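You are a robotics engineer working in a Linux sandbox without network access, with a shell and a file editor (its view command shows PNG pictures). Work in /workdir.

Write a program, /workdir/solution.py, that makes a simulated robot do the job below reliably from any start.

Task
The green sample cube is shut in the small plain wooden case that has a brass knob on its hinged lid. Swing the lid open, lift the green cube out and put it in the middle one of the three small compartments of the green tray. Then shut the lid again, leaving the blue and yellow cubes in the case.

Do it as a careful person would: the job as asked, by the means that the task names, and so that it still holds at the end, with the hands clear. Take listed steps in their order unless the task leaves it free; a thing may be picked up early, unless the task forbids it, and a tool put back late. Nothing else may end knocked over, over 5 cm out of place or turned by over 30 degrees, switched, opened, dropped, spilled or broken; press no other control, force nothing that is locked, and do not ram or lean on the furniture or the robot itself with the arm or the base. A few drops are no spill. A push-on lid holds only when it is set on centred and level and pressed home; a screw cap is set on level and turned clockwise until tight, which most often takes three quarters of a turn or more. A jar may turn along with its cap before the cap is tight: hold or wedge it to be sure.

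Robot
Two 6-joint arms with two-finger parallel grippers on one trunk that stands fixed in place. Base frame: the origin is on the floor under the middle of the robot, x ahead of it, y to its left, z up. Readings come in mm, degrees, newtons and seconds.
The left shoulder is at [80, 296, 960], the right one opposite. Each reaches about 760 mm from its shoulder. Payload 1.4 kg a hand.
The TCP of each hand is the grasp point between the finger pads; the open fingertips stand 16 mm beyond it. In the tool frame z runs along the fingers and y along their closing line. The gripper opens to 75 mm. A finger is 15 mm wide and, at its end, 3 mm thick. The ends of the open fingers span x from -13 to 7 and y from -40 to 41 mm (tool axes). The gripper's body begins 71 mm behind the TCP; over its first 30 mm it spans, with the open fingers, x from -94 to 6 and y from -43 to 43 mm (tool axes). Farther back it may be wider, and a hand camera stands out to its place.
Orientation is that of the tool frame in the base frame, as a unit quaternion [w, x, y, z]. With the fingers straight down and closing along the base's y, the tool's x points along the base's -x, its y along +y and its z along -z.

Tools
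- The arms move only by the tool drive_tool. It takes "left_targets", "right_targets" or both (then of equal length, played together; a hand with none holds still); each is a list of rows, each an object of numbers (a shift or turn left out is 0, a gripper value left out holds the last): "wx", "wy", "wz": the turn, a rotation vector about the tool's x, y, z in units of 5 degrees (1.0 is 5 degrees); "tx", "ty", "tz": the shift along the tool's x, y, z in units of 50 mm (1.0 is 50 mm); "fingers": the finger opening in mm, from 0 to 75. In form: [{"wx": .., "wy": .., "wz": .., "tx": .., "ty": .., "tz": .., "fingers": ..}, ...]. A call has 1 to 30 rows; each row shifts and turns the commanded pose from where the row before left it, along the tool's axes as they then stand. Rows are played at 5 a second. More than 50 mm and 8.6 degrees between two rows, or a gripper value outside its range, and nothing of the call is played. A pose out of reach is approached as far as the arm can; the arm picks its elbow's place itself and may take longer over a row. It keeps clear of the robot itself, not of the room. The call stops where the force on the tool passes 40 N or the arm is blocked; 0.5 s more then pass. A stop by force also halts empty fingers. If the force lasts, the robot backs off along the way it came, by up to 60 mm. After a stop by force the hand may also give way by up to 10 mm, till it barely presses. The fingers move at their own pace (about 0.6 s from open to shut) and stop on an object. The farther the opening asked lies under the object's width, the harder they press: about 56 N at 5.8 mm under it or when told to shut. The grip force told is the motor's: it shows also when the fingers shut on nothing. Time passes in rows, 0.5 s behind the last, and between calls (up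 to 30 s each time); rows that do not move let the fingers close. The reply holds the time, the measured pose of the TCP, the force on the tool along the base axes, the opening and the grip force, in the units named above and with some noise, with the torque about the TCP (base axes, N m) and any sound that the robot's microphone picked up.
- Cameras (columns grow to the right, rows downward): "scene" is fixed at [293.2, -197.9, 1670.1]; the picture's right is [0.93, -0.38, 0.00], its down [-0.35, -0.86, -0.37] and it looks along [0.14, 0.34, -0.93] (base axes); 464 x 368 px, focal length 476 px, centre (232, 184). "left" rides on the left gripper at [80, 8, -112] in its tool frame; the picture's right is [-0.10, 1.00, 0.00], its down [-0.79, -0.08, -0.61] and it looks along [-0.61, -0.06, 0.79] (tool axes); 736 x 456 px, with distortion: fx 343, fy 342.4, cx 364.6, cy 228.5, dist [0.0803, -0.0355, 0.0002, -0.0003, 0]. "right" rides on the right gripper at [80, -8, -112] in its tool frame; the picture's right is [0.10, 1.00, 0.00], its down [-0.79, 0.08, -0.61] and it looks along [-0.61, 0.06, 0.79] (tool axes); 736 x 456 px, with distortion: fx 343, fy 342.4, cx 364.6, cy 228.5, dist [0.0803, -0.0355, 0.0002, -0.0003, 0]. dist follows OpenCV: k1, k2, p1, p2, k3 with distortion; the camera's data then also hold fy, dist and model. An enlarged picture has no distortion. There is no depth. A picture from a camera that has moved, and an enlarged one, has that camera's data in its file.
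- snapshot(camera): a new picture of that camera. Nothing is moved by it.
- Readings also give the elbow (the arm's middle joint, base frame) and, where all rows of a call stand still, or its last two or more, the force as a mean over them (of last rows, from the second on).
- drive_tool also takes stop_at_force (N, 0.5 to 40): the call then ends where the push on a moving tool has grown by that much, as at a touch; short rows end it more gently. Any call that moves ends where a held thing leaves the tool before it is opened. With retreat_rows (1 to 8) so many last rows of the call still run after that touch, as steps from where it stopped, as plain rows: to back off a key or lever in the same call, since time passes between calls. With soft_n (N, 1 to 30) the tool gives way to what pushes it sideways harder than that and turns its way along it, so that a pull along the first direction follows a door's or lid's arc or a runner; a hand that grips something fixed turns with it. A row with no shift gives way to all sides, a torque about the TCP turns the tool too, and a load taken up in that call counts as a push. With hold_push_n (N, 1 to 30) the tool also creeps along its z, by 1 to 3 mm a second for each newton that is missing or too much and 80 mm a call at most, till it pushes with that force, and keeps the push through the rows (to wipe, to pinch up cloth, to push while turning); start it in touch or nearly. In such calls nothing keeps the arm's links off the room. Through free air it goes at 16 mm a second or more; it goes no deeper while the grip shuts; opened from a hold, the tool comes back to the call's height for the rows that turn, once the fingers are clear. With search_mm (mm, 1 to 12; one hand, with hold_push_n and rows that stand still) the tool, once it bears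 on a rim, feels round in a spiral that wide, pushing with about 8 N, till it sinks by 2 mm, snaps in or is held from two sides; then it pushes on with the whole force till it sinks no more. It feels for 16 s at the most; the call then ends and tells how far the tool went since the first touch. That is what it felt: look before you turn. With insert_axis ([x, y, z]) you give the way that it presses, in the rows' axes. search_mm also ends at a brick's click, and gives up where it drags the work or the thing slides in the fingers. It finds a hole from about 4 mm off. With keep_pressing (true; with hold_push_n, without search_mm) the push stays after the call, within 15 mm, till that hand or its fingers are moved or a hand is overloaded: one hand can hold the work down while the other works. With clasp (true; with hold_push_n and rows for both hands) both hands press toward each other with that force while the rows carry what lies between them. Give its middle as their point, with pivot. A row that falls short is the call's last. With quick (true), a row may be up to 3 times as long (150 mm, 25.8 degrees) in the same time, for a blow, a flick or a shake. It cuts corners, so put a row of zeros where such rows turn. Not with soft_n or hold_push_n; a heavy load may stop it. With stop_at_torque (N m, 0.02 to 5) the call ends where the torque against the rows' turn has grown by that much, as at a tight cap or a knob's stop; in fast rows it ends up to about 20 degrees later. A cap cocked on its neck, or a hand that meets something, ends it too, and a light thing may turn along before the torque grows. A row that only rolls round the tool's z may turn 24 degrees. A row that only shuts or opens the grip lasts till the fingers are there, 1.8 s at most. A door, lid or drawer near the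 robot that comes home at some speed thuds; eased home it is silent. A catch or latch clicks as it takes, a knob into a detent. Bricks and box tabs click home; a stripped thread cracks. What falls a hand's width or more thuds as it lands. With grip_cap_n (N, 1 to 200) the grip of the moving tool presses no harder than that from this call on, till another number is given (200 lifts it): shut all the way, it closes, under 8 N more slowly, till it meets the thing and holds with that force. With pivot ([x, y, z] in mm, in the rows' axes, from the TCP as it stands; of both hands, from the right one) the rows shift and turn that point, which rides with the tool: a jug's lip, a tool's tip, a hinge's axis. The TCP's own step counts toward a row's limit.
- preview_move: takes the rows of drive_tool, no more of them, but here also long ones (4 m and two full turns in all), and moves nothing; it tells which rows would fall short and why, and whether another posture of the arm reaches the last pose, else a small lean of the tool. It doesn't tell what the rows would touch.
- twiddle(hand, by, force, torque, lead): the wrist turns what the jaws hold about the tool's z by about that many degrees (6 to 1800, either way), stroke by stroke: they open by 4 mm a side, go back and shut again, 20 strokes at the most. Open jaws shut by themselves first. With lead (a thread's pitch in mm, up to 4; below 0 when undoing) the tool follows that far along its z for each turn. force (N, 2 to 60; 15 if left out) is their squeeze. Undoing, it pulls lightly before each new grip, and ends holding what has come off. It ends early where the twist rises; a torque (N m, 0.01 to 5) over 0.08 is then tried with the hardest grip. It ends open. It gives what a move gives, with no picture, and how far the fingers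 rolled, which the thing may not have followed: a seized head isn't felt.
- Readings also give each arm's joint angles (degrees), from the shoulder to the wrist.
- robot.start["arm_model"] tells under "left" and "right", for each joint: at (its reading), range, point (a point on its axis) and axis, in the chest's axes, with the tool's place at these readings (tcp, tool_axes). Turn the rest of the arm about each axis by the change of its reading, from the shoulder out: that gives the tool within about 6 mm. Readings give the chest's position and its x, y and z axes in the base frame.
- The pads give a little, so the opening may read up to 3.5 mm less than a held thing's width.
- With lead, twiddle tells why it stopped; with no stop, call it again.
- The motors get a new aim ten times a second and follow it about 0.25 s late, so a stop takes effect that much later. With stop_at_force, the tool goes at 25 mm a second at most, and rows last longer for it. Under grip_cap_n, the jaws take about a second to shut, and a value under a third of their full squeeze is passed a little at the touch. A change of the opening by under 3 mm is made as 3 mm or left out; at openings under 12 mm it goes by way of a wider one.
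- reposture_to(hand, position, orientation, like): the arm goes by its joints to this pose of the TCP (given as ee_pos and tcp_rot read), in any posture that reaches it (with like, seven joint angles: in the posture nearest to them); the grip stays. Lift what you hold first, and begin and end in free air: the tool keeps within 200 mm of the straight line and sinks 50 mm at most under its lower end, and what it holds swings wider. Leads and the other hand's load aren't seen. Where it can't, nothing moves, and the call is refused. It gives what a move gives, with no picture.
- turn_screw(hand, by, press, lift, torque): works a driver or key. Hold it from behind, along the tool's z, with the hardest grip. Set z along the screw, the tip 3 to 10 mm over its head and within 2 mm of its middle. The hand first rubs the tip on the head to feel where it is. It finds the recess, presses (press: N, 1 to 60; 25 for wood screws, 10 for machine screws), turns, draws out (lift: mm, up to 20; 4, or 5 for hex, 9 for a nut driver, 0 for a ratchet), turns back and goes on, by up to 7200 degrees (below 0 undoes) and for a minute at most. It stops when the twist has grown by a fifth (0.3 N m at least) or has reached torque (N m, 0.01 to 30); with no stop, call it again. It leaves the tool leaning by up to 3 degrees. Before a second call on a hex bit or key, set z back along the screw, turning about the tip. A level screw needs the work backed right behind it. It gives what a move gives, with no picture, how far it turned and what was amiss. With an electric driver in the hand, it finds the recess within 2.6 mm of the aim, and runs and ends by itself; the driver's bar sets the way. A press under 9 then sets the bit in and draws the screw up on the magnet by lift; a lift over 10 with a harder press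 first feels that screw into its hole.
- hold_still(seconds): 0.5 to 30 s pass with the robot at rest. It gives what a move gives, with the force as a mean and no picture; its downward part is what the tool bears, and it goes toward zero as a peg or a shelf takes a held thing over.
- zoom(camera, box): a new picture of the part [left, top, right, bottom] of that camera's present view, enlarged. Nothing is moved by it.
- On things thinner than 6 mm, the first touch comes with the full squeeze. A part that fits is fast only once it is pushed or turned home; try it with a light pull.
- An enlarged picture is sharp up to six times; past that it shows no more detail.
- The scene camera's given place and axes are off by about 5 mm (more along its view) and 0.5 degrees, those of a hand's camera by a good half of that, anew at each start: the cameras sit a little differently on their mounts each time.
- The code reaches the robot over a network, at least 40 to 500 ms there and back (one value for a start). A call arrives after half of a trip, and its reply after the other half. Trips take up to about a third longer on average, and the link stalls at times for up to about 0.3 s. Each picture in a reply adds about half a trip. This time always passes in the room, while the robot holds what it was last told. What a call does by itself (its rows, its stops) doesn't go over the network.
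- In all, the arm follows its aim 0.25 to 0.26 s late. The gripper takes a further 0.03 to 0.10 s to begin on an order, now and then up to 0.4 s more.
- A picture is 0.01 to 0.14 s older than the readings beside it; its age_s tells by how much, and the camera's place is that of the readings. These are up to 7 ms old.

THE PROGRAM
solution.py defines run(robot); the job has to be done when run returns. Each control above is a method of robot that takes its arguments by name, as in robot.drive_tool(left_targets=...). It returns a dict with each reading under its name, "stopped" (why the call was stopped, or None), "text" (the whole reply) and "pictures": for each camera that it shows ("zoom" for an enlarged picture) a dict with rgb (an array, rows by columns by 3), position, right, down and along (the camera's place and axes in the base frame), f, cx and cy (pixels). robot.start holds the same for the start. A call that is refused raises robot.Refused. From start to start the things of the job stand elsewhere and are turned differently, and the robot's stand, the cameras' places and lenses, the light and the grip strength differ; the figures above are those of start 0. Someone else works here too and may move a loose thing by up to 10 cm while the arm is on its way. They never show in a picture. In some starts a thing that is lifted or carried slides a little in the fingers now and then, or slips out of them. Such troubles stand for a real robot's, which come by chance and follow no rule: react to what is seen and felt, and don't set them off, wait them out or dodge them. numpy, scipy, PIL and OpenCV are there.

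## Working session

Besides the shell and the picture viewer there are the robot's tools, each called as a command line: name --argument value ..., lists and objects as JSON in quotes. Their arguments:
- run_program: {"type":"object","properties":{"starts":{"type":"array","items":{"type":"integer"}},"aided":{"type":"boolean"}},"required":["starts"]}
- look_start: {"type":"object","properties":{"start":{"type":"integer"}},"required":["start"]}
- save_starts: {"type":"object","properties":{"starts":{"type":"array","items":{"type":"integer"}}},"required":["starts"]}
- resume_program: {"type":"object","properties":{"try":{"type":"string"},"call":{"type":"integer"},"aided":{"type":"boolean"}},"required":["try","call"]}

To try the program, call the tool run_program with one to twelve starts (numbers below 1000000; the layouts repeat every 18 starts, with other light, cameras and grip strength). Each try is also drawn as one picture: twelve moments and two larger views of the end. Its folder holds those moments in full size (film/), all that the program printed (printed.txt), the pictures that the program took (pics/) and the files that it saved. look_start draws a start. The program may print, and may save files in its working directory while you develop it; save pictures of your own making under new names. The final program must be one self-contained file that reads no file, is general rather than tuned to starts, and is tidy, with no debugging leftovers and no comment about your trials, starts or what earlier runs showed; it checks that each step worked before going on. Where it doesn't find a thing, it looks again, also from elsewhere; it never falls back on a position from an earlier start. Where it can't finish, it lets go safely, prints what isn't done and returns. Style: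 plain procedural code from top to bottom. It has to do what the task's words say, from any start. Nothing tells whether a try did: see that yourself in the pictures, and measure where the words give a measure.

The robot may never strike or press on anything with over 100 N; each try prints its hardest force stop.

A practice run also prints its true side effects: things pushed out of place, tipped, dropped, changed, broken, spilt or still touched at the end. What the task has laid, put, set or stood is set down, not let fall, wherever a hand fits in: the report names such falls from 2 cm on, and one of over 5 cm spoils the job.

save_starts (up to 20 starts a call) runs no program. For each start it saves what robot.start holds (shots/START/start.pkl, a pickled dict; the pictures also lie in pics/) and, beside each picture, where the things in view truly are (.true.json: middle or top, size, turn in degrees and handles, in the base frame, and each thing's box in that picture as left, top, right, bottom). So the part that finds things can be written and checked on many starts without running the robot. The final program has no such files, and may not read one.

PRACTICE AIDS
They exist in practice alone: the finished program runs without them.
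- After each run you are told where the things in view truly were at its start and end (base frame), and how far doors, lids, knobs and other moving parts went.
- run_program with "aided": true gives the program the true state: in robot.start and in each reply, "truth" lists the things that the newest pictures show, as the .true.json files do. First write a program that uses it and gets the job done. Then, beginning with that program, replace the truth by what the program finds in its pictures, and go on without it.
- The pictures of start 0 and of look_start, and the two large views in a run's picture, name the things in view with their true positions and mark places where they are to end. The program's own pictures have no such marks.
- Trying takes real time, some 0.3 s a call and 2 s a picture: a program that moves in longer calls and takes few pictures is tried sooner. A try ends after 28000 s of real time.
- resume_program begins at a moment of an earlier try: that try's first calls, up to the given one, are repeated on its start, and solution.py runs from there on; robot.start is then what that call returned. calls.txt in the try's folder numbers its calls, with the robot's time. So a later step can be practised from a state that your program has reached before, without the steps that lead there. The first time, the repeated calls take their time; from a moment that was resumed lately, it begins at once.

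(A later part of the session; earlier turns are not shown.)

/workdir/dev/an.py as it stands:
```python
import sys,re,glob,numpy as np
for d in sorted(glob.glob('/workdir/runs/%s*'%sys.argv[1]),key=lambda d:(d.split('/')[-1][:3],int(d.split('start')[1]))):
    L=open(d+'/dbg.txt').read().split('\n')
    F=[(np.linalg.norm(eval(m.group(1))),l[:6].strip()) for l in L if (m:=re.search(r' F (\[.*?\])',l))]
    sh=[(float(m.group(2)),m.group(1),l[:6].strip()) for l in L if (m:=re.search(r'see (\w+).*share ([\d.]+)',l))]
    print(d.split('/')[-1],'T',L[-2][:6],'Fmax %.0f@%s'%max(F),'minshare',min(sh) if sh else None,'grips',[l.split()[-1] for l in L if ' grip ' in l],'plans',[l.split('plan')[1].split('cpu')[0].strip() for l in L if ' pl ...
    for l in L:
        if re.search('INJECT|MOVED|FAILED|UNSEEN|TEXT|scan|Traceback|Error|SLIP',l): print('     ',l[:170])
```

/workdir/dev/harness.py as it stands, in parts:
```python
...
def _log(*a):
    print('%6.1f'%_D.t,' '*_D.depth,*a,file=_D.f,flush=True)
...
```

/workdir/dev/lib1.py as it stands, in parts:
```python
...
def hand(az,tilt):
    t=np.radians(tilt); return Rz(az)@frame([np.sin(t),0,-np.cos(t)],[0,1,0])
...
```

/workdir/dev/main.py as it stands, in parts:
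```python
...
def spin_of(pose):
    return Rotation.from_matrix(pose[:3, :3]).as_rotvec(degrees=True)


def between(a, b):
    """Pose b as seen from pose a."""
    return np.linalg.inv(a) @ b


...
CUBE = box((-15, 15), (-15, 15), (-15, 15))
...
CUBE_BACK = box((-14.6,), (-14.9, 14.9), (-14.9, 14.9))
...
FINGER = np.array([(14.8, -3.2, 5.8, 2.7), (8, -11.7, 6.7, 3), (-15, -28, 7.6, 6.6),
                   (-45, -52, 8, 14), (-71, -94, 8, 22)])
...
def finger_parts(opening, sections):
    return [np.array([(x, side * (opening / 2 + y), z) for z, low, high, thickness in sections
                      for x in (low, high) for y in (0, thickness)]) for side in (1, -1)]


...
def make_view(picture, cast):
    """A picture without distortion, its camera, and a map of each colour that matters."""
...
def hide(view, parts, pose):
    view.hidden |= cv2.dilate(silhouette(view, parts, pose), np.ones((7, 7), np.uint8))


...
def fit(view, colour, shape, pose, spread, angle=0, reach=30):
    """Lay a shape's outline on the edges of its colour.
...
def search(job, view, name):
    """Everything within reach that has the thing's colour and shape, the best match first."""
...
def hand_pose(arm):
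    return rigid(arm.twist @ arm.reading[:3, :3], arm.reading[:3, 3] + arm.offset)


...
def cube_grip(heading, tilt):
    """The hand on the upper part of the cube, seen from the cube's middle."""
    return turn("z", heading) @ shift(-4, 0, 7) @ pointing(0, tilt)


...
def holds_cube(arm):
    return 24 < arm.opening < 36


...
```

View /workdir/runs/018_start206/film.png

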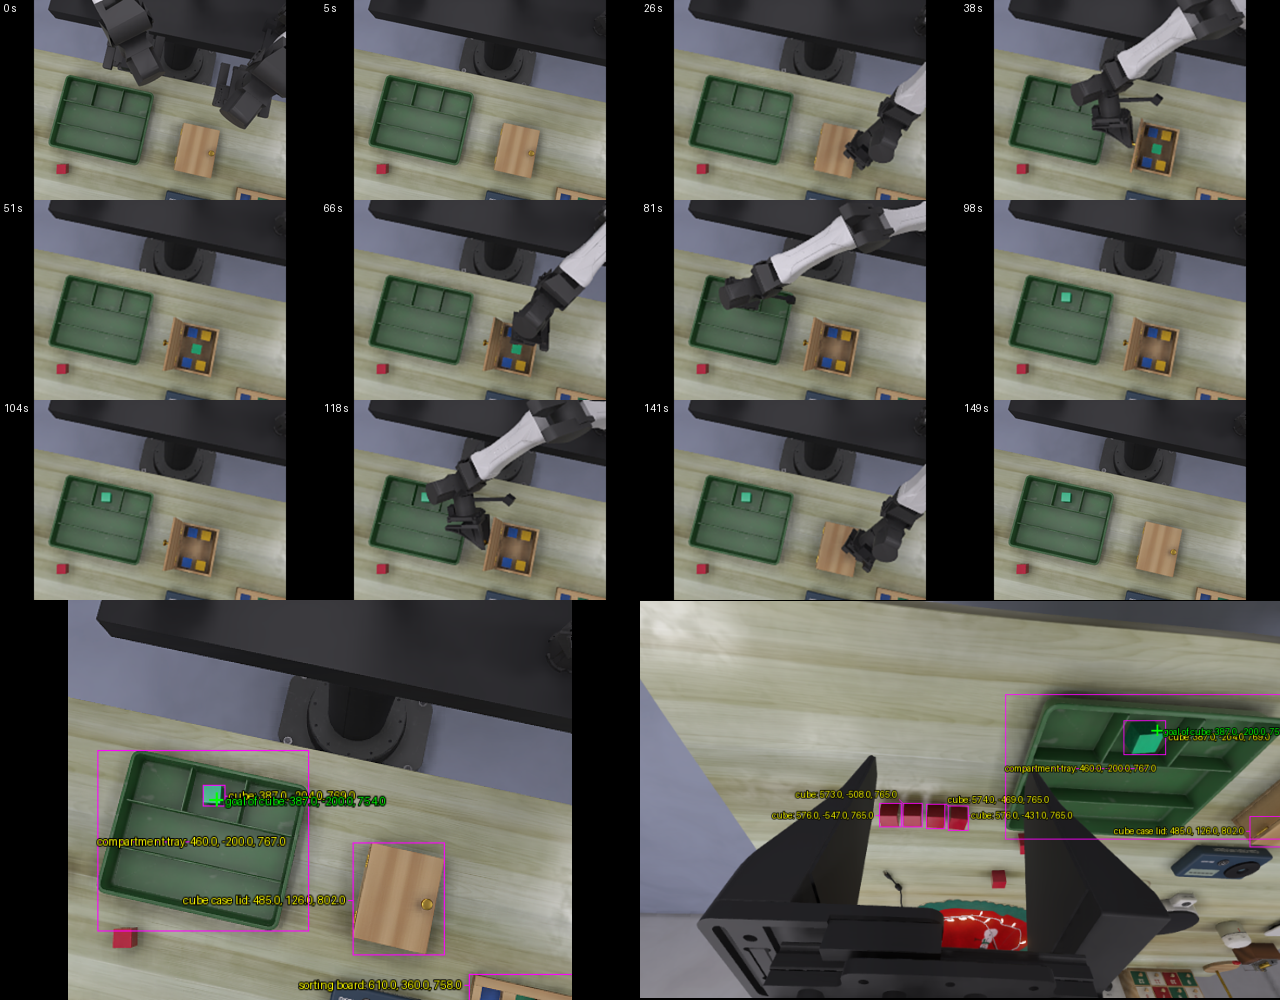

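run_program --starts '[48213,90417,131552,207731,318846,402119,555020,613377,724598,800341,912764,987005]'

```text
start 48213: the program ran to its end; ended at 146 s after 83 calls; force stops 0; side effects: none; picture: runs/019_start48213/film.png
truly, at the start (base frame, mm): cube case lid middle [590.0, 171.0, 802.0], turned to -0.0 degrees (shut 0.0, open 105.0); tray's small middle compartment top [487.0, -150.0, 754.0], turned -90.0 degrees; cube case middle [590.0, 170.0, 774.0], turned 180.0 degrees; compartment tray middle [560.0, -150.0, 767.0], turned -90.0 degrees
truly, at the end (base frame, mm): cube case lid middle [583.0, 170.0, 802.0], turned to -0.0 degrees (shut 0.0, open 105.0); cube middle [493.0, -153.0, 769.0], turned -110.0 degrees; tray's small middle compartment top [487.0, -150.0, 754.0], turned -90.0 degrees; cube middle [535.0, 192.0, 770.0], turned -91.0 degrees
truly, parts that move: cube case lid turns from 0 (shut) to 105 (open) degrees: -0 at the start, -0 to 105 on the way, -0 at the end; read key slides from 0 (shut) to 2 (open) mm: -0 at the start, -0 to -0 on the way, -0 at the end; turntable key slides from 0 (shut) to 2 (open) mm: -0 at the start, -0 to -0 on the way, -0 at the end
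Done: the green cube is in its compartment and the lid is shut.

start 90417: the program ran to its end; ended at 144 s after 81 calls; force stops 0; side effects: none; picture: runs/019_start90417/film.png
truly, at the start (base frame, mm): cube case lid middle [540.0, 121.0, 802.0], turned to -0.0 degrees (shut 0.0, open 105.0); tray's small middle compartment top [437.0, -200.0, 754.0], turned -90.0 degrees; cube case middle [540.0, 120.0, 774.0], turned 180.0 degrees; compartment tray middle [510.0, -200.0, 767.0], turned -90.0 degrees
truly, at the end (base frame, mm): cube case lid middle [537.0, 121.0, 802.0], turned to -0.0 degrees (shut 0.0, open 105.0); cube middle [443.0, -197.0, 769.0], turned -91.0 degrees; tray's small middle compartment top [437.0, -200.0, 754.0], turned -90.0 degrees; cube middle [624.0, -469.0, 765.0], turned -90.0 degrees; cube middle [623.0, -508.0, 765.0], turned -88.0 degrees; cube middle [626.0, -431.0, 765.0], turned -96.0 degrees; cube middle [626.0, -547.0, 765.0], turned -87.0 degrees; compartment tray middle [510.0, -200.0, 767.0], turned -90.0 degrees
truly, parts that move: cube case lid turns from 0 (shut) to 105 (open) degrees: -0 at the start, -0 to 105 on the way, -0 at the end; read key slides from 0 (shut) to 2 (open) mm: -0 at the start, -0 to -0 on the way, -0 at the end; turntable key slides from 0 (shut) to 2 (open) mm: -0 at the start, -0 to -0 on the way, -0 at the end
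Done: the green cube is in its compartment and the lid is shut.

start 131552: the program ran to its end; ended at 158 s after 86 calls; force stops 0; side effects: none; picture: runs/019_start131552/film.png
truly, at the start (base frame, mm): cube case lid middle [490.0, 121.0, 802.0], turned to -0.0 degrees (shut 0.0, open 105.0); tray's small middle compartment top [387.0, -200.0, 754.0], turned -90.0 degrees; compartment tray middle [460.0, -200.0, 767.0], turned -90.0 degrees; cube case middle [490.0, 120.0, 774.0], turned 180.0 degrees
truly, at the end (base frame, mm): cube case lid middle [489.0, 120.0, 802.0], turned to -0.0 degrees (shut 0.0, open 105.0); cube middle [386.0, -205.0, 769.0], turned -80.0 degrees; tray's small middle compartment top [387.0, -200.0, 754.0], turned -90.0 degrees; cube middle [574.0, -469.0, 765.0], turned -90.0 degrees; cube middle [573.0, -508.0, 765.0], turned -88.0 degrees; cube middle [576.0, -431.0, 765.0], turned -96.0 degrees; cube middle [576.0, -547.0, 765.0], turned -87.0 degrees; compartment tray middle [460.0, -200.0, 767.0], turned -90.0 degrees; sorting board middle [610.0, 360.0, 758.0], turned -90.0 degrees; cube middle [441.0, 141.0, 770.0], turned -90.0 degrees
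truly, parts that move: cube case lid turns from 0 (shut) to 105 (open) degrees: -0 at the start, -0 to 105 on the way, -0 at the end; read key slides from 0 (shut) to 2 (open) mm: -0 at the start, -0 to -0 on the way, -0 at the end; turntable key slides from 0 (shut) to 2 (open) mm: -0 at the start, -0 to -0 on the way, -0 at the end
Done: the green cube is in its compartment and the lid is shut.

start 207731: the program ran to its end; ended at 139 s after 80 calls; force stops 0; side effects: none; picture: runs/019_start207731/film.png
truly, at the start (base frame, mm): cube case lid middle [540.0, 121.0, 802.0], turned to -0.0 degrees (shut 0.0, open 105.0); tray's small middle compartment top [437.0, -200.0, 754.0], turned -90.0 degrees; cube case middle [540.0, 120.0, 774.0], turned -180.0 degrees; compartment tray middle [510.0, -200.0, 767.0], turned -90.0 degrees
truly, at the end (base frame, mm): cube case lid middle [536.0, 118.0, 802.0], turned to -0.0 degrees (shut 0.0, open 105.0); cube middle [439.0, -204.0, 769.0], turned -120.0 degrees; tray's small middle compartment top [437.0, -200.0, 754.0], turned -90.0 degrees; cube middle [624.0, -469.0, 765.0], turned -90.0 degrees; cube middle [624.0, -508.0, 765.0], turned -87.0 degrees; cube middle [626.0, -431.0, 765.0], turned -96.0 degrees; cube middle [626.0, -547.0, 765.0], turned -87.0 degrees; compartment tray middle [510.0, -200.0, 767.0], turned -90.0 degrees
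truly, parts that move: cube case lid turns from 0 (shut) to 105 (open) degrees: -0 at the start, -0 to 105 on the way, -0 at the end; read key slides from 0 (shut) to 2 (open) mm: -0 at the start, -0 to -0 on the way, -0 at the end; turntable key slides from 0 (shut) to 2 (open) mm: -0 at the start, -0 to -0 on the way, -0 at the end
Done: the green cube is in its compartment and the lid is shut.

start 318846: the program ran to its end; ended at 126 s after 82 calls; force stops 0; side effects: none; picture: runs/019_start318846/film.png
truly, at the start (base frame, mm): cube case lid middle [540.0, 121.0, 802.0], turned to -0.0 degrees (shut 0.0, open 105.0); tray's small middle compartment top [437.0, -200.0, 754.0], turned -90.0 degrees; cube case middle [540.0, 120.0, 774.0], turned 180.0 degrees; compartment tray middle [510.0, -200.0, 767.0], turned -90.0 degrees
truly, at the end (base frame, mm): cube case lid middle [539.0, 120.0, 802.0], turned to -0.0 degrees (shut 0.0, open 105.0); cube middle [439.0, -206.0, 769.0], turned -60.0 degrees; tray's small middle compartment top [437.0, -200.0, 754.0], turned -90.0 degrees; cube middle [624.0, -469.0, 765.0], turned -90.0 degrees; cube middle [623.0, -508.0, 765.0], turned -88.0 degrees; cube middle [626.0, -431.0, 765.0], turned -96.0 degrees; compartment tray middle [510.0, -200.0, 767.0], turned -90.0 degrees; cube middle [626.0, -547.0, 765.0], turned -87.0 degrees
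truly, parts that move: cube case lid turns from 0 (shut) to 105 (open) degrees: -0 at the start, -0 to 105 on the way, -0 at the end; read key slides from 0 (shut) to 2 (open) mm: -0 at the start, -0 to -0 on the way, -0 at the end; turntable key slides from 0 (shut) to 2 (open) mm: -0 at the start, -0 to -0 on the way, -0 at the end
Done: the green cube is in its compartment and the lid is shut.

start 402119: the program ran to its end; ended at 153 s after 84 calls; force stops 0; side effects: none; picture: runs/019_start402119/film.png
truly, at the start (base frame, mm): cube case lid middle [540.0, 121.0, 802.0], turned to -0.0 degrees (shut 0.0, open 105.0); tray's small middle compartment top [437.0, -200.0, 754.0], turned -90.0 degrees; compartment tray middle [510.0, -200.0, 767.0], turned -90.0 degrees; cube case middle [540.0, 120.0, 774.0], turned 180.0 degrees
truly, at the end (base frame, mm): cube case lid middle [536.0, 122.0, 802.0], turned to -0.0 degrees (shut 0.0, open 105.0); cube middle [441.0, -199.0, 769.0], turned -90.0 degrees; tray's small middle compartment top [437.0, -200.0, 754.0], turned -90.0 degrees; cube middle [624.0, -469.0, 765.0], turned -90.0 degrees; cube middle [623.0, -508.0, 765.0], turned -88.0 degrees; cube middle [626.0, -431.0, 765.0], turned -96.0 degrees; compartment tray middle [510.0, -200.0, 767.0], turned -90.0 degrees; cube middle [626.0, -547.0, 765.0], turned -87.0 degrees
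truly, parts that move: cube case lid turns from 0 (shut) to 105 (open) degrees: -0 at the start, -0 to 105 on the way, -0 at the end; read key slides from 0 (shut) to 2 (open) mm: -0 at the start, -0 to -0 on the way, -0 at the end; turntable key slides from 0 (shut) to 2 (open) mm: -0 at the start, -0 to -0 on the way, -0 at the end
Done: the green cube is in its compartment and the lid is shut.

start 555020: the program ran to its end; ended at 149 s after 80 calls; force stops 0; side effects: none; picture: runs/019_start555020/film.png
truly, at the start (base frame, mm): cube case lid middle [490.0, 121.0, 802.0], turned to -0.0 degrees (shut 0.0, open 105.0); tray's small middle compartment top [387.0, -200.0, 754.0], turned -90.0 degrees; compartment tray middle [460.0, -200.0, 767.0], turned -90.0 degrees; cube case middle [490.0, 120.0, 774.0], turned -180.0 degrees
truly, at the end (base frame, mm): cube case lid middle [489.0, 119.0, 802.0], turned to -0.0 degrees (shut 0.0, open 105.0); cube middle [394.0, -199.0, 769.0], turned -90.0 degrees; tray's small middle compartment top [387.0, -200.0, 754.0], turned -90.0 degrees; cube middle [574.0, -469.0, 765.0], turned -90.0 degrees; cube middle [576.0, -431.0, 765.0], turned -96.0 degrees; cube middle [574.0, -508.0, 765.0], turned -87.0 degrees; cube middle [576.0, -547.0, 765.0], turned -87.0 degrees; compartment tray middle [460.0, -200.0, 767.0], turned -90.0 degrees; sorting board middle [610.0, 360.0, 758.0], turned -90.0 degrees; cube middle [441.0, 140.0, 770.0], turned -89.0 degrees
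truly, parts that move: cube case lid turns from 0 (shut) to 105 (open) degrees: -0 at the start, -0 to 105 on the way, -0 at the end; read key slides from 0 (shut) to 2 (open) mm: -0 at the start, -0 to -0 on the way, -0 at the end; turntable key slides from 0 (shut) to 2 (open) mm: -0 at the start, -0 to -0 on the way, -0 at the end
Done: the green cube is in its compartment and the lid is shut.

start 613377: the program ran to its end; ended at 159 s after 80 calls; force stops 0; side effects: none; picture: runs/019_start613377/film.png
truly, at the start (base frame, mm): cube case lid middle [590.0, 171.0, 802.0], turned to -0.0 degrees (shut 0.0, open 105.0); tray's small middle compartment top [487.0, -150.0, 754.0], turned -90.0 degrees; compartment tray middle [560.0, -150.0, 767.0], turned -90.0 degrees; cube case middle [590.0, 170.0, 774.0], turned 180.0 degrees
truly, at the end (base frame, mm): cube case lid middle [588.0, 173.0, 802.0], turned to -0.0 degrees (shut 0.0, open 105.0); cube middle [490.0, -152.0, 769.0], turned -100.0 degrees; tray's small middle compartment top [487.0, -150.0, 754.0], turned -90.0 degrees
truly, parts that move: cube case lid turns from 0 (shut) to 105 (open) degrees: -0 at the start, -0 to 105 on the way, -0 at the end; read key slides from 0 (shut) to 2 (open) mm: -0 at the start, -0 to -0 on the way, -0 at the end; turntable key slides from 0 (shut) to 2 (open) mm: -0 at the start, -0 to -0 on the way, -0 at the end
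Done: the green cube is in its compartment and the lid is shut.

start 724598: the program ran to its end; ended at 165 s after 82 calls; force stops 0; side effects: none; picture: runs/019_start724598/film.png
truly, at the start (base frame, mm): cube case lid middle [490.0, 121.0, 802.0], turned to -0.0 degrees (shut 0.0, open 105.0); tray's small middle compartment top [387.0, -200.0, 754.0], turned -90.0 degrees; cube case middle [490.0, 120.0, 774.0], turned -180.0 degrees; compartment tray middle [460.0, -200.0, 767.0], turned -90.0 degrees; read key middle [658.0, 112.0, 776.0], slid to -0.0 (shut 0.0, open 2.0)
truly, at the end (base frame, mm): cube case lid middle [484.0, 122.0, 802.0], turned to -0.0 degrees (shut 0.0, open 105.0); cube middle [392.0, -199.0, 769.0], turned -91.0 degrees; tray's small middle compartment top [387.0, -200.0, 754.0], turned -90.0 degrees; cube middle [574.0, -469.0, 765.0], turned -90.0 degrees; cube middle [576.0, -431.0, 765.0], turned -96.0 degrees; cube middle [574.0, -508.0, 765.0], turned -87.0 degrees; compartment tray middle [460.0, -200.0, 767.0], turned -90.0 degrees; cube middle [576.0, -547.0, 765.0], turned -87.0 degrees; cube middle [436.0, 143.0, 770.0], turned -90.0 degrees; sorting board middle [610.0, 360.0, 758.0], turned -90.0 degrees
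truly, parts that move: cube case lid turns from 0 (shut) to 105 (open) degrees: -0 at the start, -0 to 105 on the way, -0 at the end; read key slides from 0 (shut) to 2 (open) mm: -0 at the start, -0 to -0 on the way, -0 at the end; turntable key slides from 0 (shut) to 2 (open) mm: -0 at the start, -0 to -0 on the way, -0 at the end
Done: the green cube is in its compartment and the lid is shut.

start 800341: the program ran to its end; ended at 157 s after 83 calls; force stops 0; side effects: none; picture: runs/019_start800341/film.png
truly, at the start (base frame, mm): cube case lid middle [540.0, 121.0, 802.0], turned to -0.0 degrees (shut 0.0, open 105.0); tray's small middle compartment top [437.0, -200.0, 754.0], turned -90.0 degrees; cube case middle [540.0, 120.0, 774.0], turned 180.0 degrees; compartment tray middle [510.0, -200.0, 767.0], turned -90.0 degrees
truly, at the end (base frame, mm): cube case lid middle [532.0, 119.0, 802.0], turned to -0.0 degrees (shut 0.0, open 105.0); cube middle [437.0, -199.0, 769.0], turned -91.0 degrees; tray's small middle compartment top [437.0, -200.0, 754.0], turned -90.0 degrees; compartment tray middle [510.0, -200.0, 767.0], turned -90.0 degrees; cube middle [624.0, -469.0, 765.0], turned -90.0 degrees; cube middle [626.0, -431.0, 765.0], turned -96.0 degrees; cube middle [623.0, -508.0, 765.0], turned -88.0 degrees; cube middle [626.0, -547.0, 765.0], turned -87.0 degrees
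truly, parts that move: cube case lid turns from 0 (shut) to 105 (open) degrees: -0 at the start, -0 to 105 on the way, -0 at the end; read key slides from 0 (shut) to 2 (open) mm: -0 at the start, -0 to -0 on the way, -0 at the end; turntable key slides from 0 (shut) to 2 (open) mm: -0 at the start, -0 to -0 on the way, -0 at the end
Done: the green cube is in its compartment and the lid is shut.

start 912764: the program ran to its end; ended at 164 s after 86 calls; force stops 0; side effects: none; picture: runs/019_start912764/film.png
truly, at the start (base frame, mm): cube case lid middle [590.0, 171.0, 802.0], turned to -0.0 degrees (shut 0.0, open 105.0); tray's small middle compartment top [487.0, -150.0, 754.0], turned -90.0 degrees; cube case middle [590.0, 170.0, 774.0], turned 180.0 degrees; compartment tray middle [560.0, -150.0, 767.0], turned -90.0 degrees
truly, at the end (base frame, mm): cube case lid middle [582.0, 170.0, 802.0], turned to -0.0 degrees (shut 0.0, open 105.0); cube middle [489.0, -151.0, 769.0], turned -109.0 degrees; tray's small middle compartment top [487.0, -150.0, 754.0], turned -90.0 degrees
truly, parts that move: cube case lid turns from 0 (shut) to 105 (open) degrees: -0 at the start, -0 to 105 on the way, -0 at the end; read key slides from 0 (shut) to 2 (open) mm: -0 at the start, -0 to -0 on the way, -0 at the end; turntable key slides from 0 (shut) to 2 (open) mm: -0 at the start, -0 to -0 on the way, -0 at the end
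Done: the green cube is in its compartment and the lid is shut.

start 987005: the program ran to its end; ended at 136 s after 87 calls; force stops 0; side effects: none; picture: runs/019_start987005/film.png
truly, at the start (base frame, mm): cube case lid middle [540.0, 121.0, 802.0], turned to -0.0 degrees (shut 0.0, open 105.0); tray's small middle compartment top [437.0, -200.0, 754.0], turned -90.0 degrees; compartment tray middle [510.0, -200.0, 767.0], turned -90.0 degrees; cube case middle [540.0, 120.0, 774.0], turned -180.0 degrees
truly, at the end (base frame, mm): cube case lid middle [536.0, 118.0, 802.0], turned to -0.0 degrees (shut 0.0, open 105.0); cube middle [439.0, -201.0, 769.0], turned -20.0 degrees; tray's small middle compartment top [437.0, -200.0, 754.0], turned -90.0 degrees; cube middle [624.0, -469.0, 765.0], turned -90.0 degrees; cube middle [624.0, -508.0, 765.0], turned -87.0 degrees; cube middle [626.0, -431.0, 765.0], turned -96.0 degrees; cube middle [626.0, -547.0, 765.0], turned -87.0 degrees; compartment tray middle [510.0, -200.0, 767.0], turned -90.0 degrees
truly, parts that move: cube case lid turns from 0 (shut) to 105 (open) degrees: -0 at the start, -0 to 105 on the way, -0 at the end; read key slides from 0 (shut) to 2 (open) mm: -0 at the start, -0 to -0 on the way, -0 at the end; turntable key slides from 0 (shut) to 2 (open) mm: -0 at the start, -0 to -0 on the way, -0 at the end
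Done: the green cube is in its compartment and the lid is shut.
```

```bash
cd /workdir && python dev/an.py 019
```

```text
019_start48213 T  143.3 Fmax 15@80.3 minshare (0.89, 'case', '58.9') grips ['17.2', '29.4', '17.2'] plans ['left -30 72', "('left', 45)", 'left -30 72']
019_start90417 T  140.7 Fmax 12@66.6 minshare (0.93, 'case', '111.6') grips ['17.2', '29.2', '17.2'] plans ['left -30 78', "('right', 50)", 'left -30 78']
019_start131552 T  153.6 Fmax 14@84.7 minshare (0.92, 'case', '123.8') grips ['17.2', '29.2', '17.2'] plans ['left -30 78', "('left', 35)", 'left -30 78']
019_start207731 T  135.7 Fmax 15@77.2 minshare (0.88, 'case', '58.2') grips ['17.2', '29.2', '17.2'] plans ['left -30 78', "('left', 40)", 'left -30 78']
019_start318846 T  123.8 Fmax 12@53.1 minshare (0.93, 'case', '32.5') grips ['17.1', '29.4', '17.1'] plans ['left -30 78', "('left', 40)", 'left -30 78']
019_start402119 T  149.2 Fmax 13@69.7 minshare (0.85, 'case', '69.7') grips ['17.3', '29.2', '17.3'] plans ['left -30 78', "('right', 50)", 'left -30 78']
019_start555020 T  145.5 Fmax 11@106.4 minshare (0.74, 'case', '30.6') grips ['17.1', '29.4', '17.1'] plans ['left -30 78', "('right', 45)", 'left -30 78']
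019_start613377 T  154.1 Fmax 13@88.7 minshare (0.87, 'case', '64.3') grips ['17.2', '29.3', '17.2'] plans ['left -30 72', "('left', 45)", 'left -30 72']
019_start724598 T  159.8 Fmax 12@118.8 minshare (0.92, 'case', '129.0') grips ['17.0', '29.2', '17.2'] plans ['left -30 78', "('right', 45)", 'left -30 78']
019_start800341 T  152.8 Fmax 17@72.3 minshare (0.86, 'case', '66.5') grips ['17.1', '29.4', '17.1'] plans ['left -30 78', "('right', 50)", 'left -30 78']
019_start912764 T  159.9 Fmax 13@86.1 minshare (0.93, 'case', '128.1') grips ['17.1', '29.4', '17.1'] plans ['left -30 72', "('left', 40)", 'left -30 72']
019_start987005 T  133.1 Fmax 15@70.5 minshare (0.71, 'case', '57.1') grips ['17.1', '29.4', '17.1'] plans ['left -30 78', "('left', 45)", 'left -30 78']
       126.6    TEXT None ['heard: thud']
```

```bash
cd /workdir && for p in "019_start987005 57.1" "019_start555020 30.6" "018_start203 25.6"; do set -- $p; grep -B2 -A2 "^ *$2 .*see case" runs/$1/dbg.txt | cut -c1-200; echo; done; cat dev/mont.py
```

```text
  52.2   see cube same [545.8 126.5 759.7] yaw 89.4 lid 0.0 n 30 share 1.00 twist [ 3.6 -2.8 -2.5] offset [ 12.6   1.  -17.1] img 9 
  57.1   move l ok [545.8 130.5 816.7] 1 err [ 2.8 -0.   4. ] q [  9.  52.  67.  51.  42. -74.] F [-1.2, 0.4, 1.6] open 45.0
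  57.1   see case same [545.5 122.1 737.7] yaw -0.4 lid 106.3 n 107 share 0.71 twist [ 2.  -2.4 -3.1] offset [ 14.6   1.7 -16. ] img 10 
  57.1   see cube same [545.9 126.7 760.7] yaw 88.6 lid 0.0 n 40 share 1.00 twist [ 2.  -2.4 -3.1] offset [ 14.6   1.7 -16. ] img 11 
  59.8   move l ok [546.  130.7 795.7] 1 err [-0.8 -0.1 -1.2] q [ 10.  54.  70.  47.  44. -74.] F [4.3, 0.5, 0.2] open 45.0

  27.0    see case same [484.6 119.2 752.2] yaw 0.3 lid 22.4 n 158 share 0.94 twist [ 0.7  0.  -0.7] offset [-5.2  3.2  1.3] img 4 
  30.6    move l ok [481.1 107.6 895.1] 10 err [-2.6  4.4 -1.7] q [ 38.  26. 106.   9. 123. -26.] F [-4.3, 5.3, -0.2] open 17.1
  30.6    see case same [484.6 119.2 752.2] yaw 0.3 lid 50.3 n 121 share 0.74 twist [ 0.8 -3.5 -0.3] offset [-4.6 -8.2 -7.3] img 5 
  34.1    move l ok [479.4  61.4 894.3] 9 err [-1.7  0.3  4. ] q [ 45.  35.  94.  19. 136. -38.] F [-7.3, 7.7, 1.9] open 16.9
  34.1    see case same [484.6 119.2 752.2] yaw 0.3 lid 70.0 n 159 share 0.98 twist [1.2 0.3 0.6] offset [-2.1  1.9  0.3] img 6 

  22.7    see case same [492.3 120.6 759.1] yaw 0.6 lid 23.4 n 174 share 0.95 twist [ 3.1  2.6 -1. ] offset [ 5.1  7.8 -0.3] img 4 
  25.6    move l ok [488.  110.4 901.7] 9 err [-3.6  1.9 -3.3] q [ 38.  24. 109.   6. 123. -25.] F [-5.6, 6.6, 0.1] open 17.1
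  25.6    see case same [492.3 120.6 759.1] yaw 0.6 lid 50.3 n 123 share 0.75 twist [ 3.4  1.4 -2.2] offset [ 9.4  2.6 -2.3] img 5 
  28.5    move l ok [489.2  65.7 907.4] 9 err [-3.   1.5 -0.3] q [ 47.  34.  96.  16. 139. -34.] F [-3.7, 5.2, 0.5] open 17.1
  28.5    see case same [492.3 120.6 759.1] yaw 0.6 lid 71.8 n 155 share 0.97 twist [ 4.6  2.4 -0.5] offset [10.5  6.8  4. ] img 6 

import sys,cv2,numpy as np
out=sys.argv[1]; cols=int(sys.argv[2]); W=int(sys.argv[3]); fs=sys.argv[4:]
ims=[]
for f in fs:
    im=cv2.imread(f); h=int(W*0.62)
    s=min(W/im.shape[1],h/im.shape[0]); im=cv2.resize(im,None,fx=s,fy=s,interpolation=cv2.INTER_AREA if s<1 else cv2.INTER_CUBIC)
    c=np.zeros((h,W,3),np.uint8); c[:im.shape[0],:im.shape[1]]=im[:h,:W]
    p=f.split('/'); cv2.putText(c,(p[1] if len(p)>2 else '')+' '+p[-1][:-4],(3,14),0,0.45,(0,0,255),1); ims.append(c)
while len(ims)%cols: ims.append(np.zeros_like(ims[0]))
cv2.imwrite(out,np.vstack([np.hstack(ims[i:i+cols]) for i in range(0,len(ims),cols)]))
```

```bash
cd /workdir && python dev/mont.py /tmp/m.png 2 736 runs/019_start987005/d10.jpg runs/019_start555020/d05.jpg runs/018_start203/d05.jpg runs/019_start555020/d06.jpg
```

```text
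(no output)
```

View /tmp/m.png

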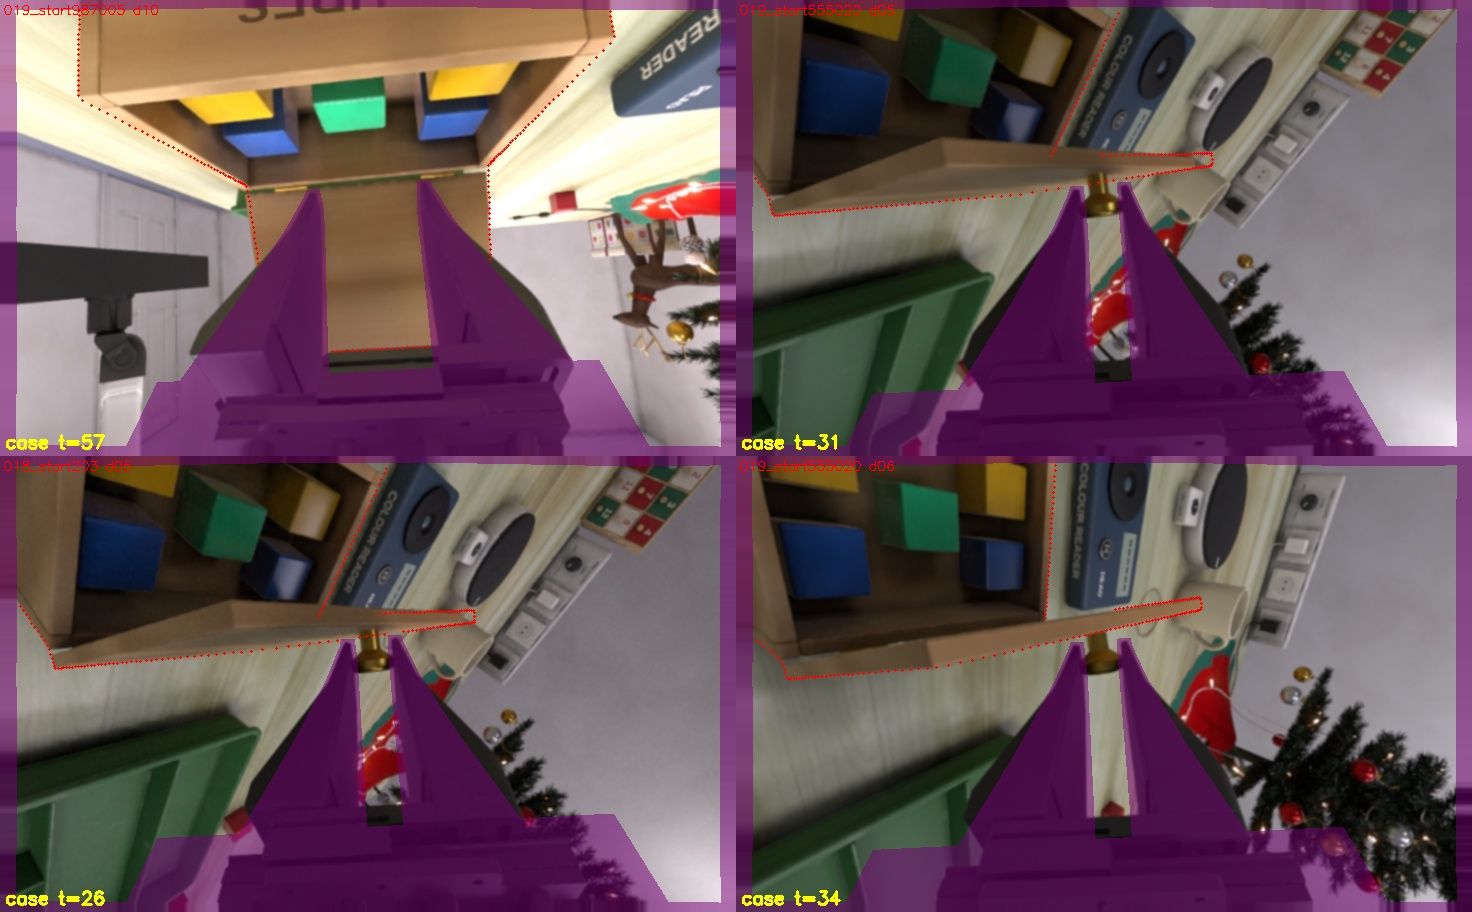

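```bash
cd /workdir && cat > dev/held.py <<'E'
import sys,re,glob,numpy as np
for pre in sys.argv[1:]:
  for d in sorted(glob.glob('/workdir/runs/%s*'%pre)):
    L=open(d+'/dbg.txt').read().split('\n')
    H=[re.search(r"'held', array\(\[(.*?)\]\), array\(\[(.*?)\]\)",l) for l in L]
    H=[(np.array(eval(m.group(1))),np.array(eval(m.group(2)))) for m in H if m]
    print(d.split('/')[-1],' | '.join('%5.1f %5.1f r%6.1f'%(h[0][0],h[0][2],h[1][1]) for h in H))
E
python dev/held.py 018 019
```

```text
018_start200   0.5   7.8 r-138.4 |  -0.0   7.7 r-140.3
018_start201  -0.4  10.1 r-130.0 |  -0.7  10.0 r-130.9
018_start202  -1.7  10.1 r-151.7 |  -0.5   6.9 r-154.6
018_start203  -0.3   7.0 r-149.2 |  -0.3   6.9 r-149.1
018_start204   2.6  11.2 r-143.6 |   2.6  11.5 r-142.9
018_start205   2.8  11.2 r-131.5 |   2.9   9.0 r-135.8
018_start206   0.4   8.6 r-147.2 |   0.7   8.0 r-147.7
018_start207   2.2   8.5 r-141.2 |   2.2   8.3 r-141.9
018_start208  -1.2  11.1 r-129.9 |  -0.1   9.4 r-128.8
018_start209  -0.5   9.9 r-142.3 |  -0.7  10.4 r-141.9 |  -0.3   9.2 r-143.0
018_start210  -0.4   9.6 r-131.7 |  -0.4   8.2 r-134.9
018_start211   1.7  10.3 r-132.0 |   1.9   8.6 r-134.8
019_start131552  -0.1   8.2 r-149.1 |   0.0   7.8 r-149.0
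019_start207731   4.0  11.8 r-143.0 |   4.0  11.7 r-143.5
019_start318846  -0.7   9.7 r-141.5 |  -0.5   9.0 r-142.3
019_start402119   7.3  13.1 r-136.9 |   7.7  13.4 r-135.6
019_start48213   2.8   6.9 r-141.4 |   2.8   6.7 r-141.9
019_start555020   2.8   8.7 r-137.2 |   3.0   7.6 r-139.0
019_start613377   2.7   6.1 r-141.5 |   2.7   6.3 r-141.3
019_start724598   2.5   8.2 r-136.5 |   1.8   7.7 r-139.3
019_start800341  -0.5  11.7 r-129.9 |  -0.3  10.8 r-130.0
019_start90417   0.1  10.5 r-128.6 |   2.0   8.3 r-133.9
019_start912764   0.1   9.9 r-143.3 |   0.1   9.5 r-143.9
019_start987005   0.5   9.1 r-139.7 |   0.2   8.9 r-141.2
```

```bash
cd /workdir && sed -n '/take_cube/,/>> survey/p' runs/019_start402119/dbg.txt | cut -c1-230; python dev/mont.py /tmp/m.png 3 600 runs/019_start402119/d{08,09,10,11,12,13}.jpg
```

```text
  54.0  >> take_cube
  65.5   move r ok [478.6 118.  872.6] 2 err [ 1.2 -1.   0.3] q [ 52.  54.  60.  30. 128.  40.] F [-5.4, -7.5, 0.4] open 74.9
  65.5   see case same [544.2 117.4 746.8] yaw 0.0 lid 105.4 n 144 share 0.91 twist [-2.4  2.   2.1] offset [  7.8  -8.3 -12.7] img 8 
  65.5   see cube same [536.9 116.7 769.6] yaw 90.2 lid 0.0 n 31 share 1.00 twist [-2.4  2.   2.1] offset [  7.8  -8.3 -12.7] img 9 
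  69.7   move r ok [532.9 116.7 826.6] 1 err [ 0.4  0.5 -0.6] q [ 50.  65.  48.  27. 127.  38.] F [-8.2, -10.2, 0.7] open 43.9
  69.7   see case same [544.2 117.4 746.8] yaw 0.0 lid 105.2 n 133 share 0.85 twist [-2.5  1.9  2.1] offset [  7.8  -7.9 -13.6] img 10 
  69.7   see cube same [539.6 117.2 768.3] yaw 90.2 lid 0.0 n 39 share 1.00 twist [-2.5  1.9  2.1] offset [  7.8  -7.9 -13.6] img 11 
  72.5   move r ok [535.6 117.2 803.3] 1 err [-0.9  2.1  2.6] q [ 49.  67.  48.  25. 127.  39.] F [-6.4, -6.8, 2.2] open 43.9
  73.5   move r ok [535.6 117.2 803.3] 1 err [ 1.5 -1.1 -0.2] q [ 49.  67.  48.  25. 126.  39.] F [-0.8, -1.1, 2.0] open 43.9
  75.2   move r ok [535.6 117.2 775.3] 1 err [-0.4  1.2  0.9] q [ 49.  70.  49.  22. 126.  39.] F [-0.3, -0.5, 2.3] open 43.9
  77.2   grip 29.2
  79.5   move r ok [535.6 117.2 837.3] 1 err [ 0.1 -2.8 -8.6] q [ 49.  66.  44.  31. 126.  39.] F [-0.7, 0.1, -2.4] open 29.2
  79.5  >> put_cube
  85.9   move r ok [ 439.1 -200.4  822.8] 3 err [-1.9 -0.5 -3.5] q [ 22.  12. 144. -25. 107.  17.] F [-2.1, -1.1, 3.8] open 29.2
  85.9   see tray same [ 516.8 -200.4  751.3] yaw -0.0 lid 0.0 n 157 share 1.00 twist [-1.5  2.   2.5] offset [ 5.4 -4.2 -2.8] img 12 ('held', array([ 7.3, -0.1, 13.1]), array([   0.1, -136.9,    0.4]))
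  87.9   move r ok [ 438.4 -200.3  826.1] 1 err [-1.4 -0.9 -2. ] q [ 21.  14. 144. -27. 107.  16.] F [-1.0, 1.3, 2.3] open 29.2
  87.9   see tray same [ 516.8 -200.4  751.3] yaw -0.0 lid 0.0 n 171 share 1.00 twist [-1.5  2.   2.4] offset [ 5.  -3.8 -3. ] img 13 ('held', array([ 7.7, -0.1, 13.4]), array([  -0.1, -135.6,    0.2]))
  90.3   move r ok [ 438.4 -200.3  801.2] 1 err [-0.8 -0.1 -1.7] q [ 21.  20. 145. -34. 108.  16.] F [-2.1, -0.1, 4.0] open 29.2
  91.5   move r ok [ 438.4 -200.3  785.2] 1 err [0.8 0.6 0.8] q [ 21.  24. 145. -38. 108.  16.] F [0.5, 0.6, 3.6] open 29.2
  95.3   move r ok [ 438.4 -200.3  856.2] 1 err [-0.7 -0.5 -0.9] q [ 21.   7. 141. -18. 107.  16.] F [-0.2, 1.5, -2.8] open 40.3
  95.3  >> survey
```

View /tmp/m.png

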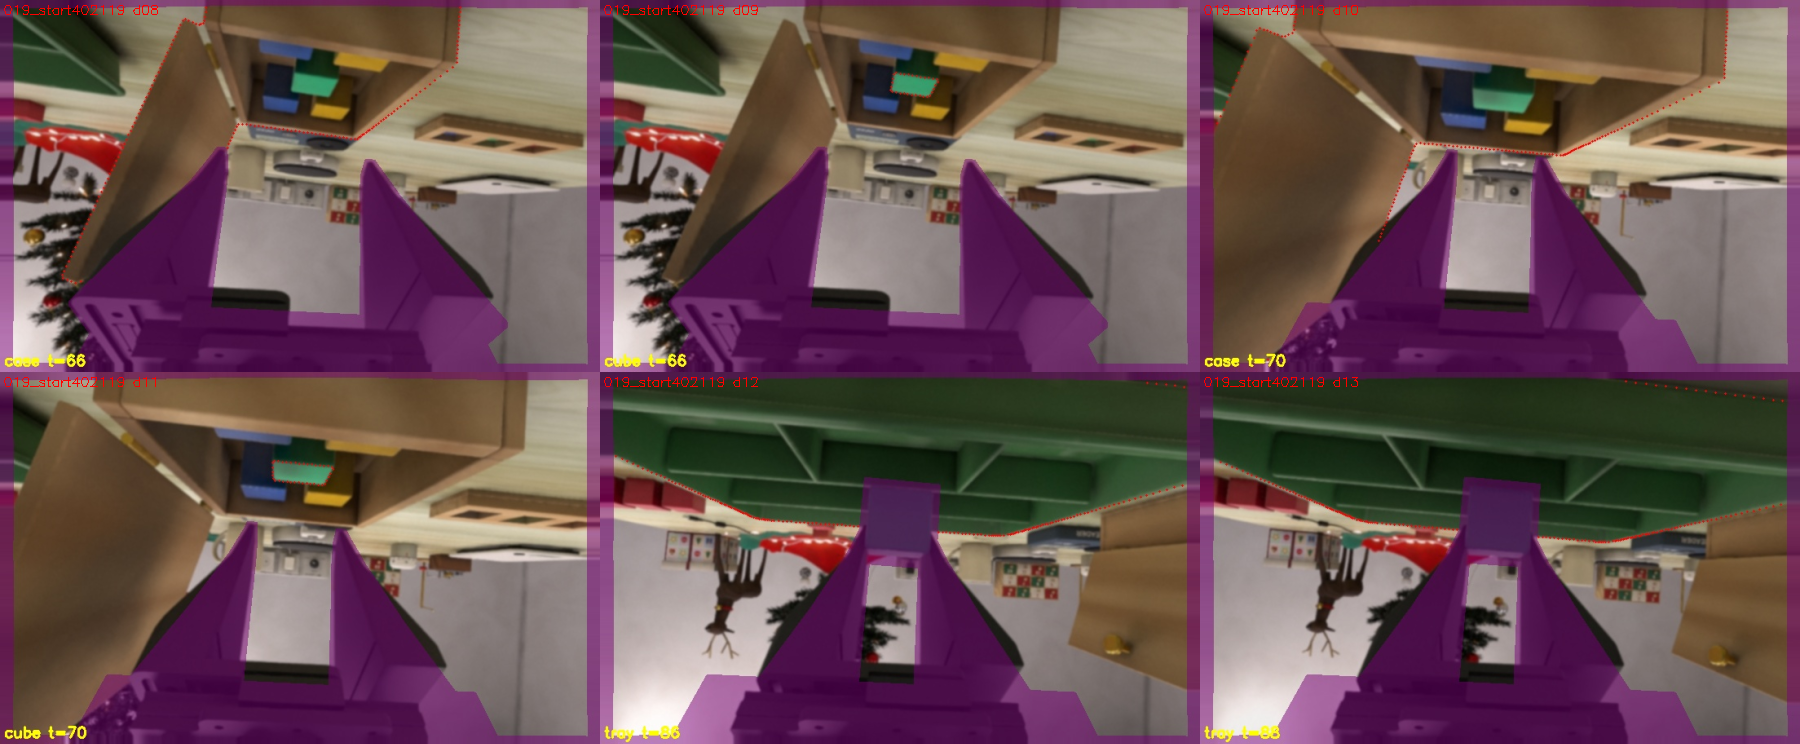

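```bash
cd /workdir && cat > dev/probe_hold.py <<'E'

_drive0=drive
def drive(job,arm,rows,**o):
    r=_drive0(job,arm,rows,**o)
    if holds_cube(arm):
        rep=job.robot._r.snapshot(camera=arm.side)
        cubes=[t for t in rep.get('truth',[]) if 'green' in t['name']]
        view=make_view(rep['pictures'][arm.side],job.casts[arm.side]); hand=hand_pose(arm); view.pose=hand@arm.eye
        for i in range(len(FINGER)-1): hide(view,finger_parts(arm.opening,FINGER[i:i+2]),hand)
        guess=arm.held if arm.held is not None else np.linalg.inv(cube_grip(0,np.degrees(np.arccos(-hand[2,2]))))
        f=max((fit(view,'held',lambda _:[look],hand@guess,[5,0.5,5,1,10,1,1]) for look in (CUBE,CUBE_BACK)),key=merit)
        h=between(hand,f.pose)
        _log('PROBE hand',hand[:3,3],'reading',arm.reading[:3,3],'true cube',[c.get('centre') for c in cubes],'held',h[:3,3],spin_of(h),'%.2f'%f.share)
    return r
E
cat dev/main.py dev/harness.py dev/probe_hold.py > solution.py
```

```text
(no output)
```

run_program --starts '[402119,207731,205]' --aided true

```text
start 402119: the program ran to its end; ended at 165 s after 95 calls; force stops 0; side effects: none; picture: runs/020_start402119/film.png
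truly, at the start (base frame, mm): cube case lid middle [540.0, 121.0, 802.0], turned to -0.0 degrees (shut 0.0, open 105.0); tray's small middle compartment top [437.0, -200.0, 754.0], turned -90.0 degrees; compartment tray middle [510.0, -200.0, 767.0], turned -90.0 degrees; cube case middle [540.0, 120.0, 774.0], turned 180.0 degrees
truly, at the end (base frame, mm): cube case lid middle [540.0, 116.0, 802.0], turned to -0.0 degrees (shut 0.0, open 105.0); cube middle [435.0, -198.0, 769.0], turned -90.0 degrees; tray's small middle compartment top [437.0, -200.0, 754.0], turned -90.0 degrees; cube middle [624.0, -469.0, 765.0], turned -90.0 degrees; compartment tray middle [510.0, -200.0, 767.0], turned -90.0 degrees; cube middle [623.0, -508.0, 765.0], turned -88.0 degrees; cube middle [626.0, -431.0, 765.0], turned -96.0 degrees; cube middle [626.0, -547.0, 765.0], turned -87.0 degrees
truly, parts that move: cube case lid turns from 0 (shut) to 105 (open) degrees: -0 at the start, -0 to 105 on the way, -0 at the end; read key slides from 0 (shut) to 2 (open) mm: -0 at the start, -0 to -0 on the way, -0 at the end; turntable key slides from 0 (shut) to 2 (open) mm: -0 at the start, -0 to -0 on the way, -0 at the end
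Done: the green cube is in its compartment and the lid is shut.

start 207731: the program ran to its end; ended at 145 s after 89 calls; force stops 0; side effects: none; picture: runs/020_start207731/film.png
truly, at the start (base frame, mm): cube case lid middle [540.0, 121.0, 802.0], turned to -0.0 degrees (shut 0.0, open 105.0); tray's small middle compartment top [437.0, -200.0, 754.0], turned -90.0 degrees; cube case middle [540.0, 120.0, 774.0], turned -180.0 degrees; compartment tray middle [510.0, -200.0, 767.0], turned -90.0 degrees
truly, at the end (base frame, mm): cube case lid middle [540.0, 117.0, 802.0], turned to -0.0 degrees (shut 0.0, open 105.0); cube middle [438.0, -202.0, 769.0], turned -120.0 degrees; tray's small middle compartment top [437.0, -200.0, 754.0], turned -90.0 degrees; cube middle [624.0, -469.0, 765.0], turned -90.0 degrees; cube middle [624.0, -508.0, 765.0], turned -87.0 degrees; cube middle [626.0, -431.0, 765.0], turned -96.0 degrees; cube middle [626.0, -547.0, 765.0], turned -87.0 degrees; compartment tray middle [510.0, -200.0, 767.0], turned -90.0 degrees
truly, parts that move: cube case lid turns from 0 (shut) to 105 (open) degrees: -0 at the start, -0 to 105 on the way, -0 at the end; read key slides from 0 (shut) to 2 (open) mm: -0 at the start, -0 to -0 on the way, -0 at the end; turntable key slides from 0 (shut) to 2 (open) mm: -0 at the start, -0 to -0 on the way, -0 at the end
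Done: the green cube is in its compartment and the lid is shut.

start 205: the program ran to its end; ended at 159 s after 90 calls; force stops 0; side effects: none; picture: runs/020_start205/film.png
truly, at the start (base frame, mm): cube case lid middle [540.0, 121.0, 802.0], turned to -0.0 degrees (shut 0.0, open 105.0); tray's small middle compartment top [437.0, -200.0, 754.0], turned -90.0 degrees; cube case middle [540.0, 120.0, 774.0], turned -180.0 degrees; compartment tray middle [510.0, -200.0, 767.0], turned -90.0 degrees
truly, at the end (base frame, mm): cube case lid middle [537.0, 120.0, 802.0], turned to -0.0 degrees (shut 0.0, open 105.0); cube middle [440.0, -198.0, 769.0], turned -90.0 degrees; tray's small middle compartment top [437.0, -200.0, 754.0], turned -90.0 degrees; compartment tray middle [510.0, -200.0, 767.0], turned -90.0 degrees; cube middle [624.0, -469.0, 765.0], turned -90.0 degrees; cube middle [626.0, -431.0, 765.0], turned -96.0 degrees; cube middle [624.0, -508.0, 765.0], turned -87.0 degrees; cube middle [626.0, -547.0, 765.0], turned -87.0 degrees
truly, parts that move: cube case lid turns from 0 (shut) to 105 (open) degrees: -0 at the start, -0 to 105 on the way, -0 at the end; read key slides from 0 (shut) to 2 (open) mm: -0 at the start, -0 to -0 on the way, -0 at the end; turntable key slides from 0 (shut) to 2 (open) mm: -0 at the start, -0 to -0 on the way, -0 at the end
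Done: the green cube is in its compartment and the lid is shut.
```

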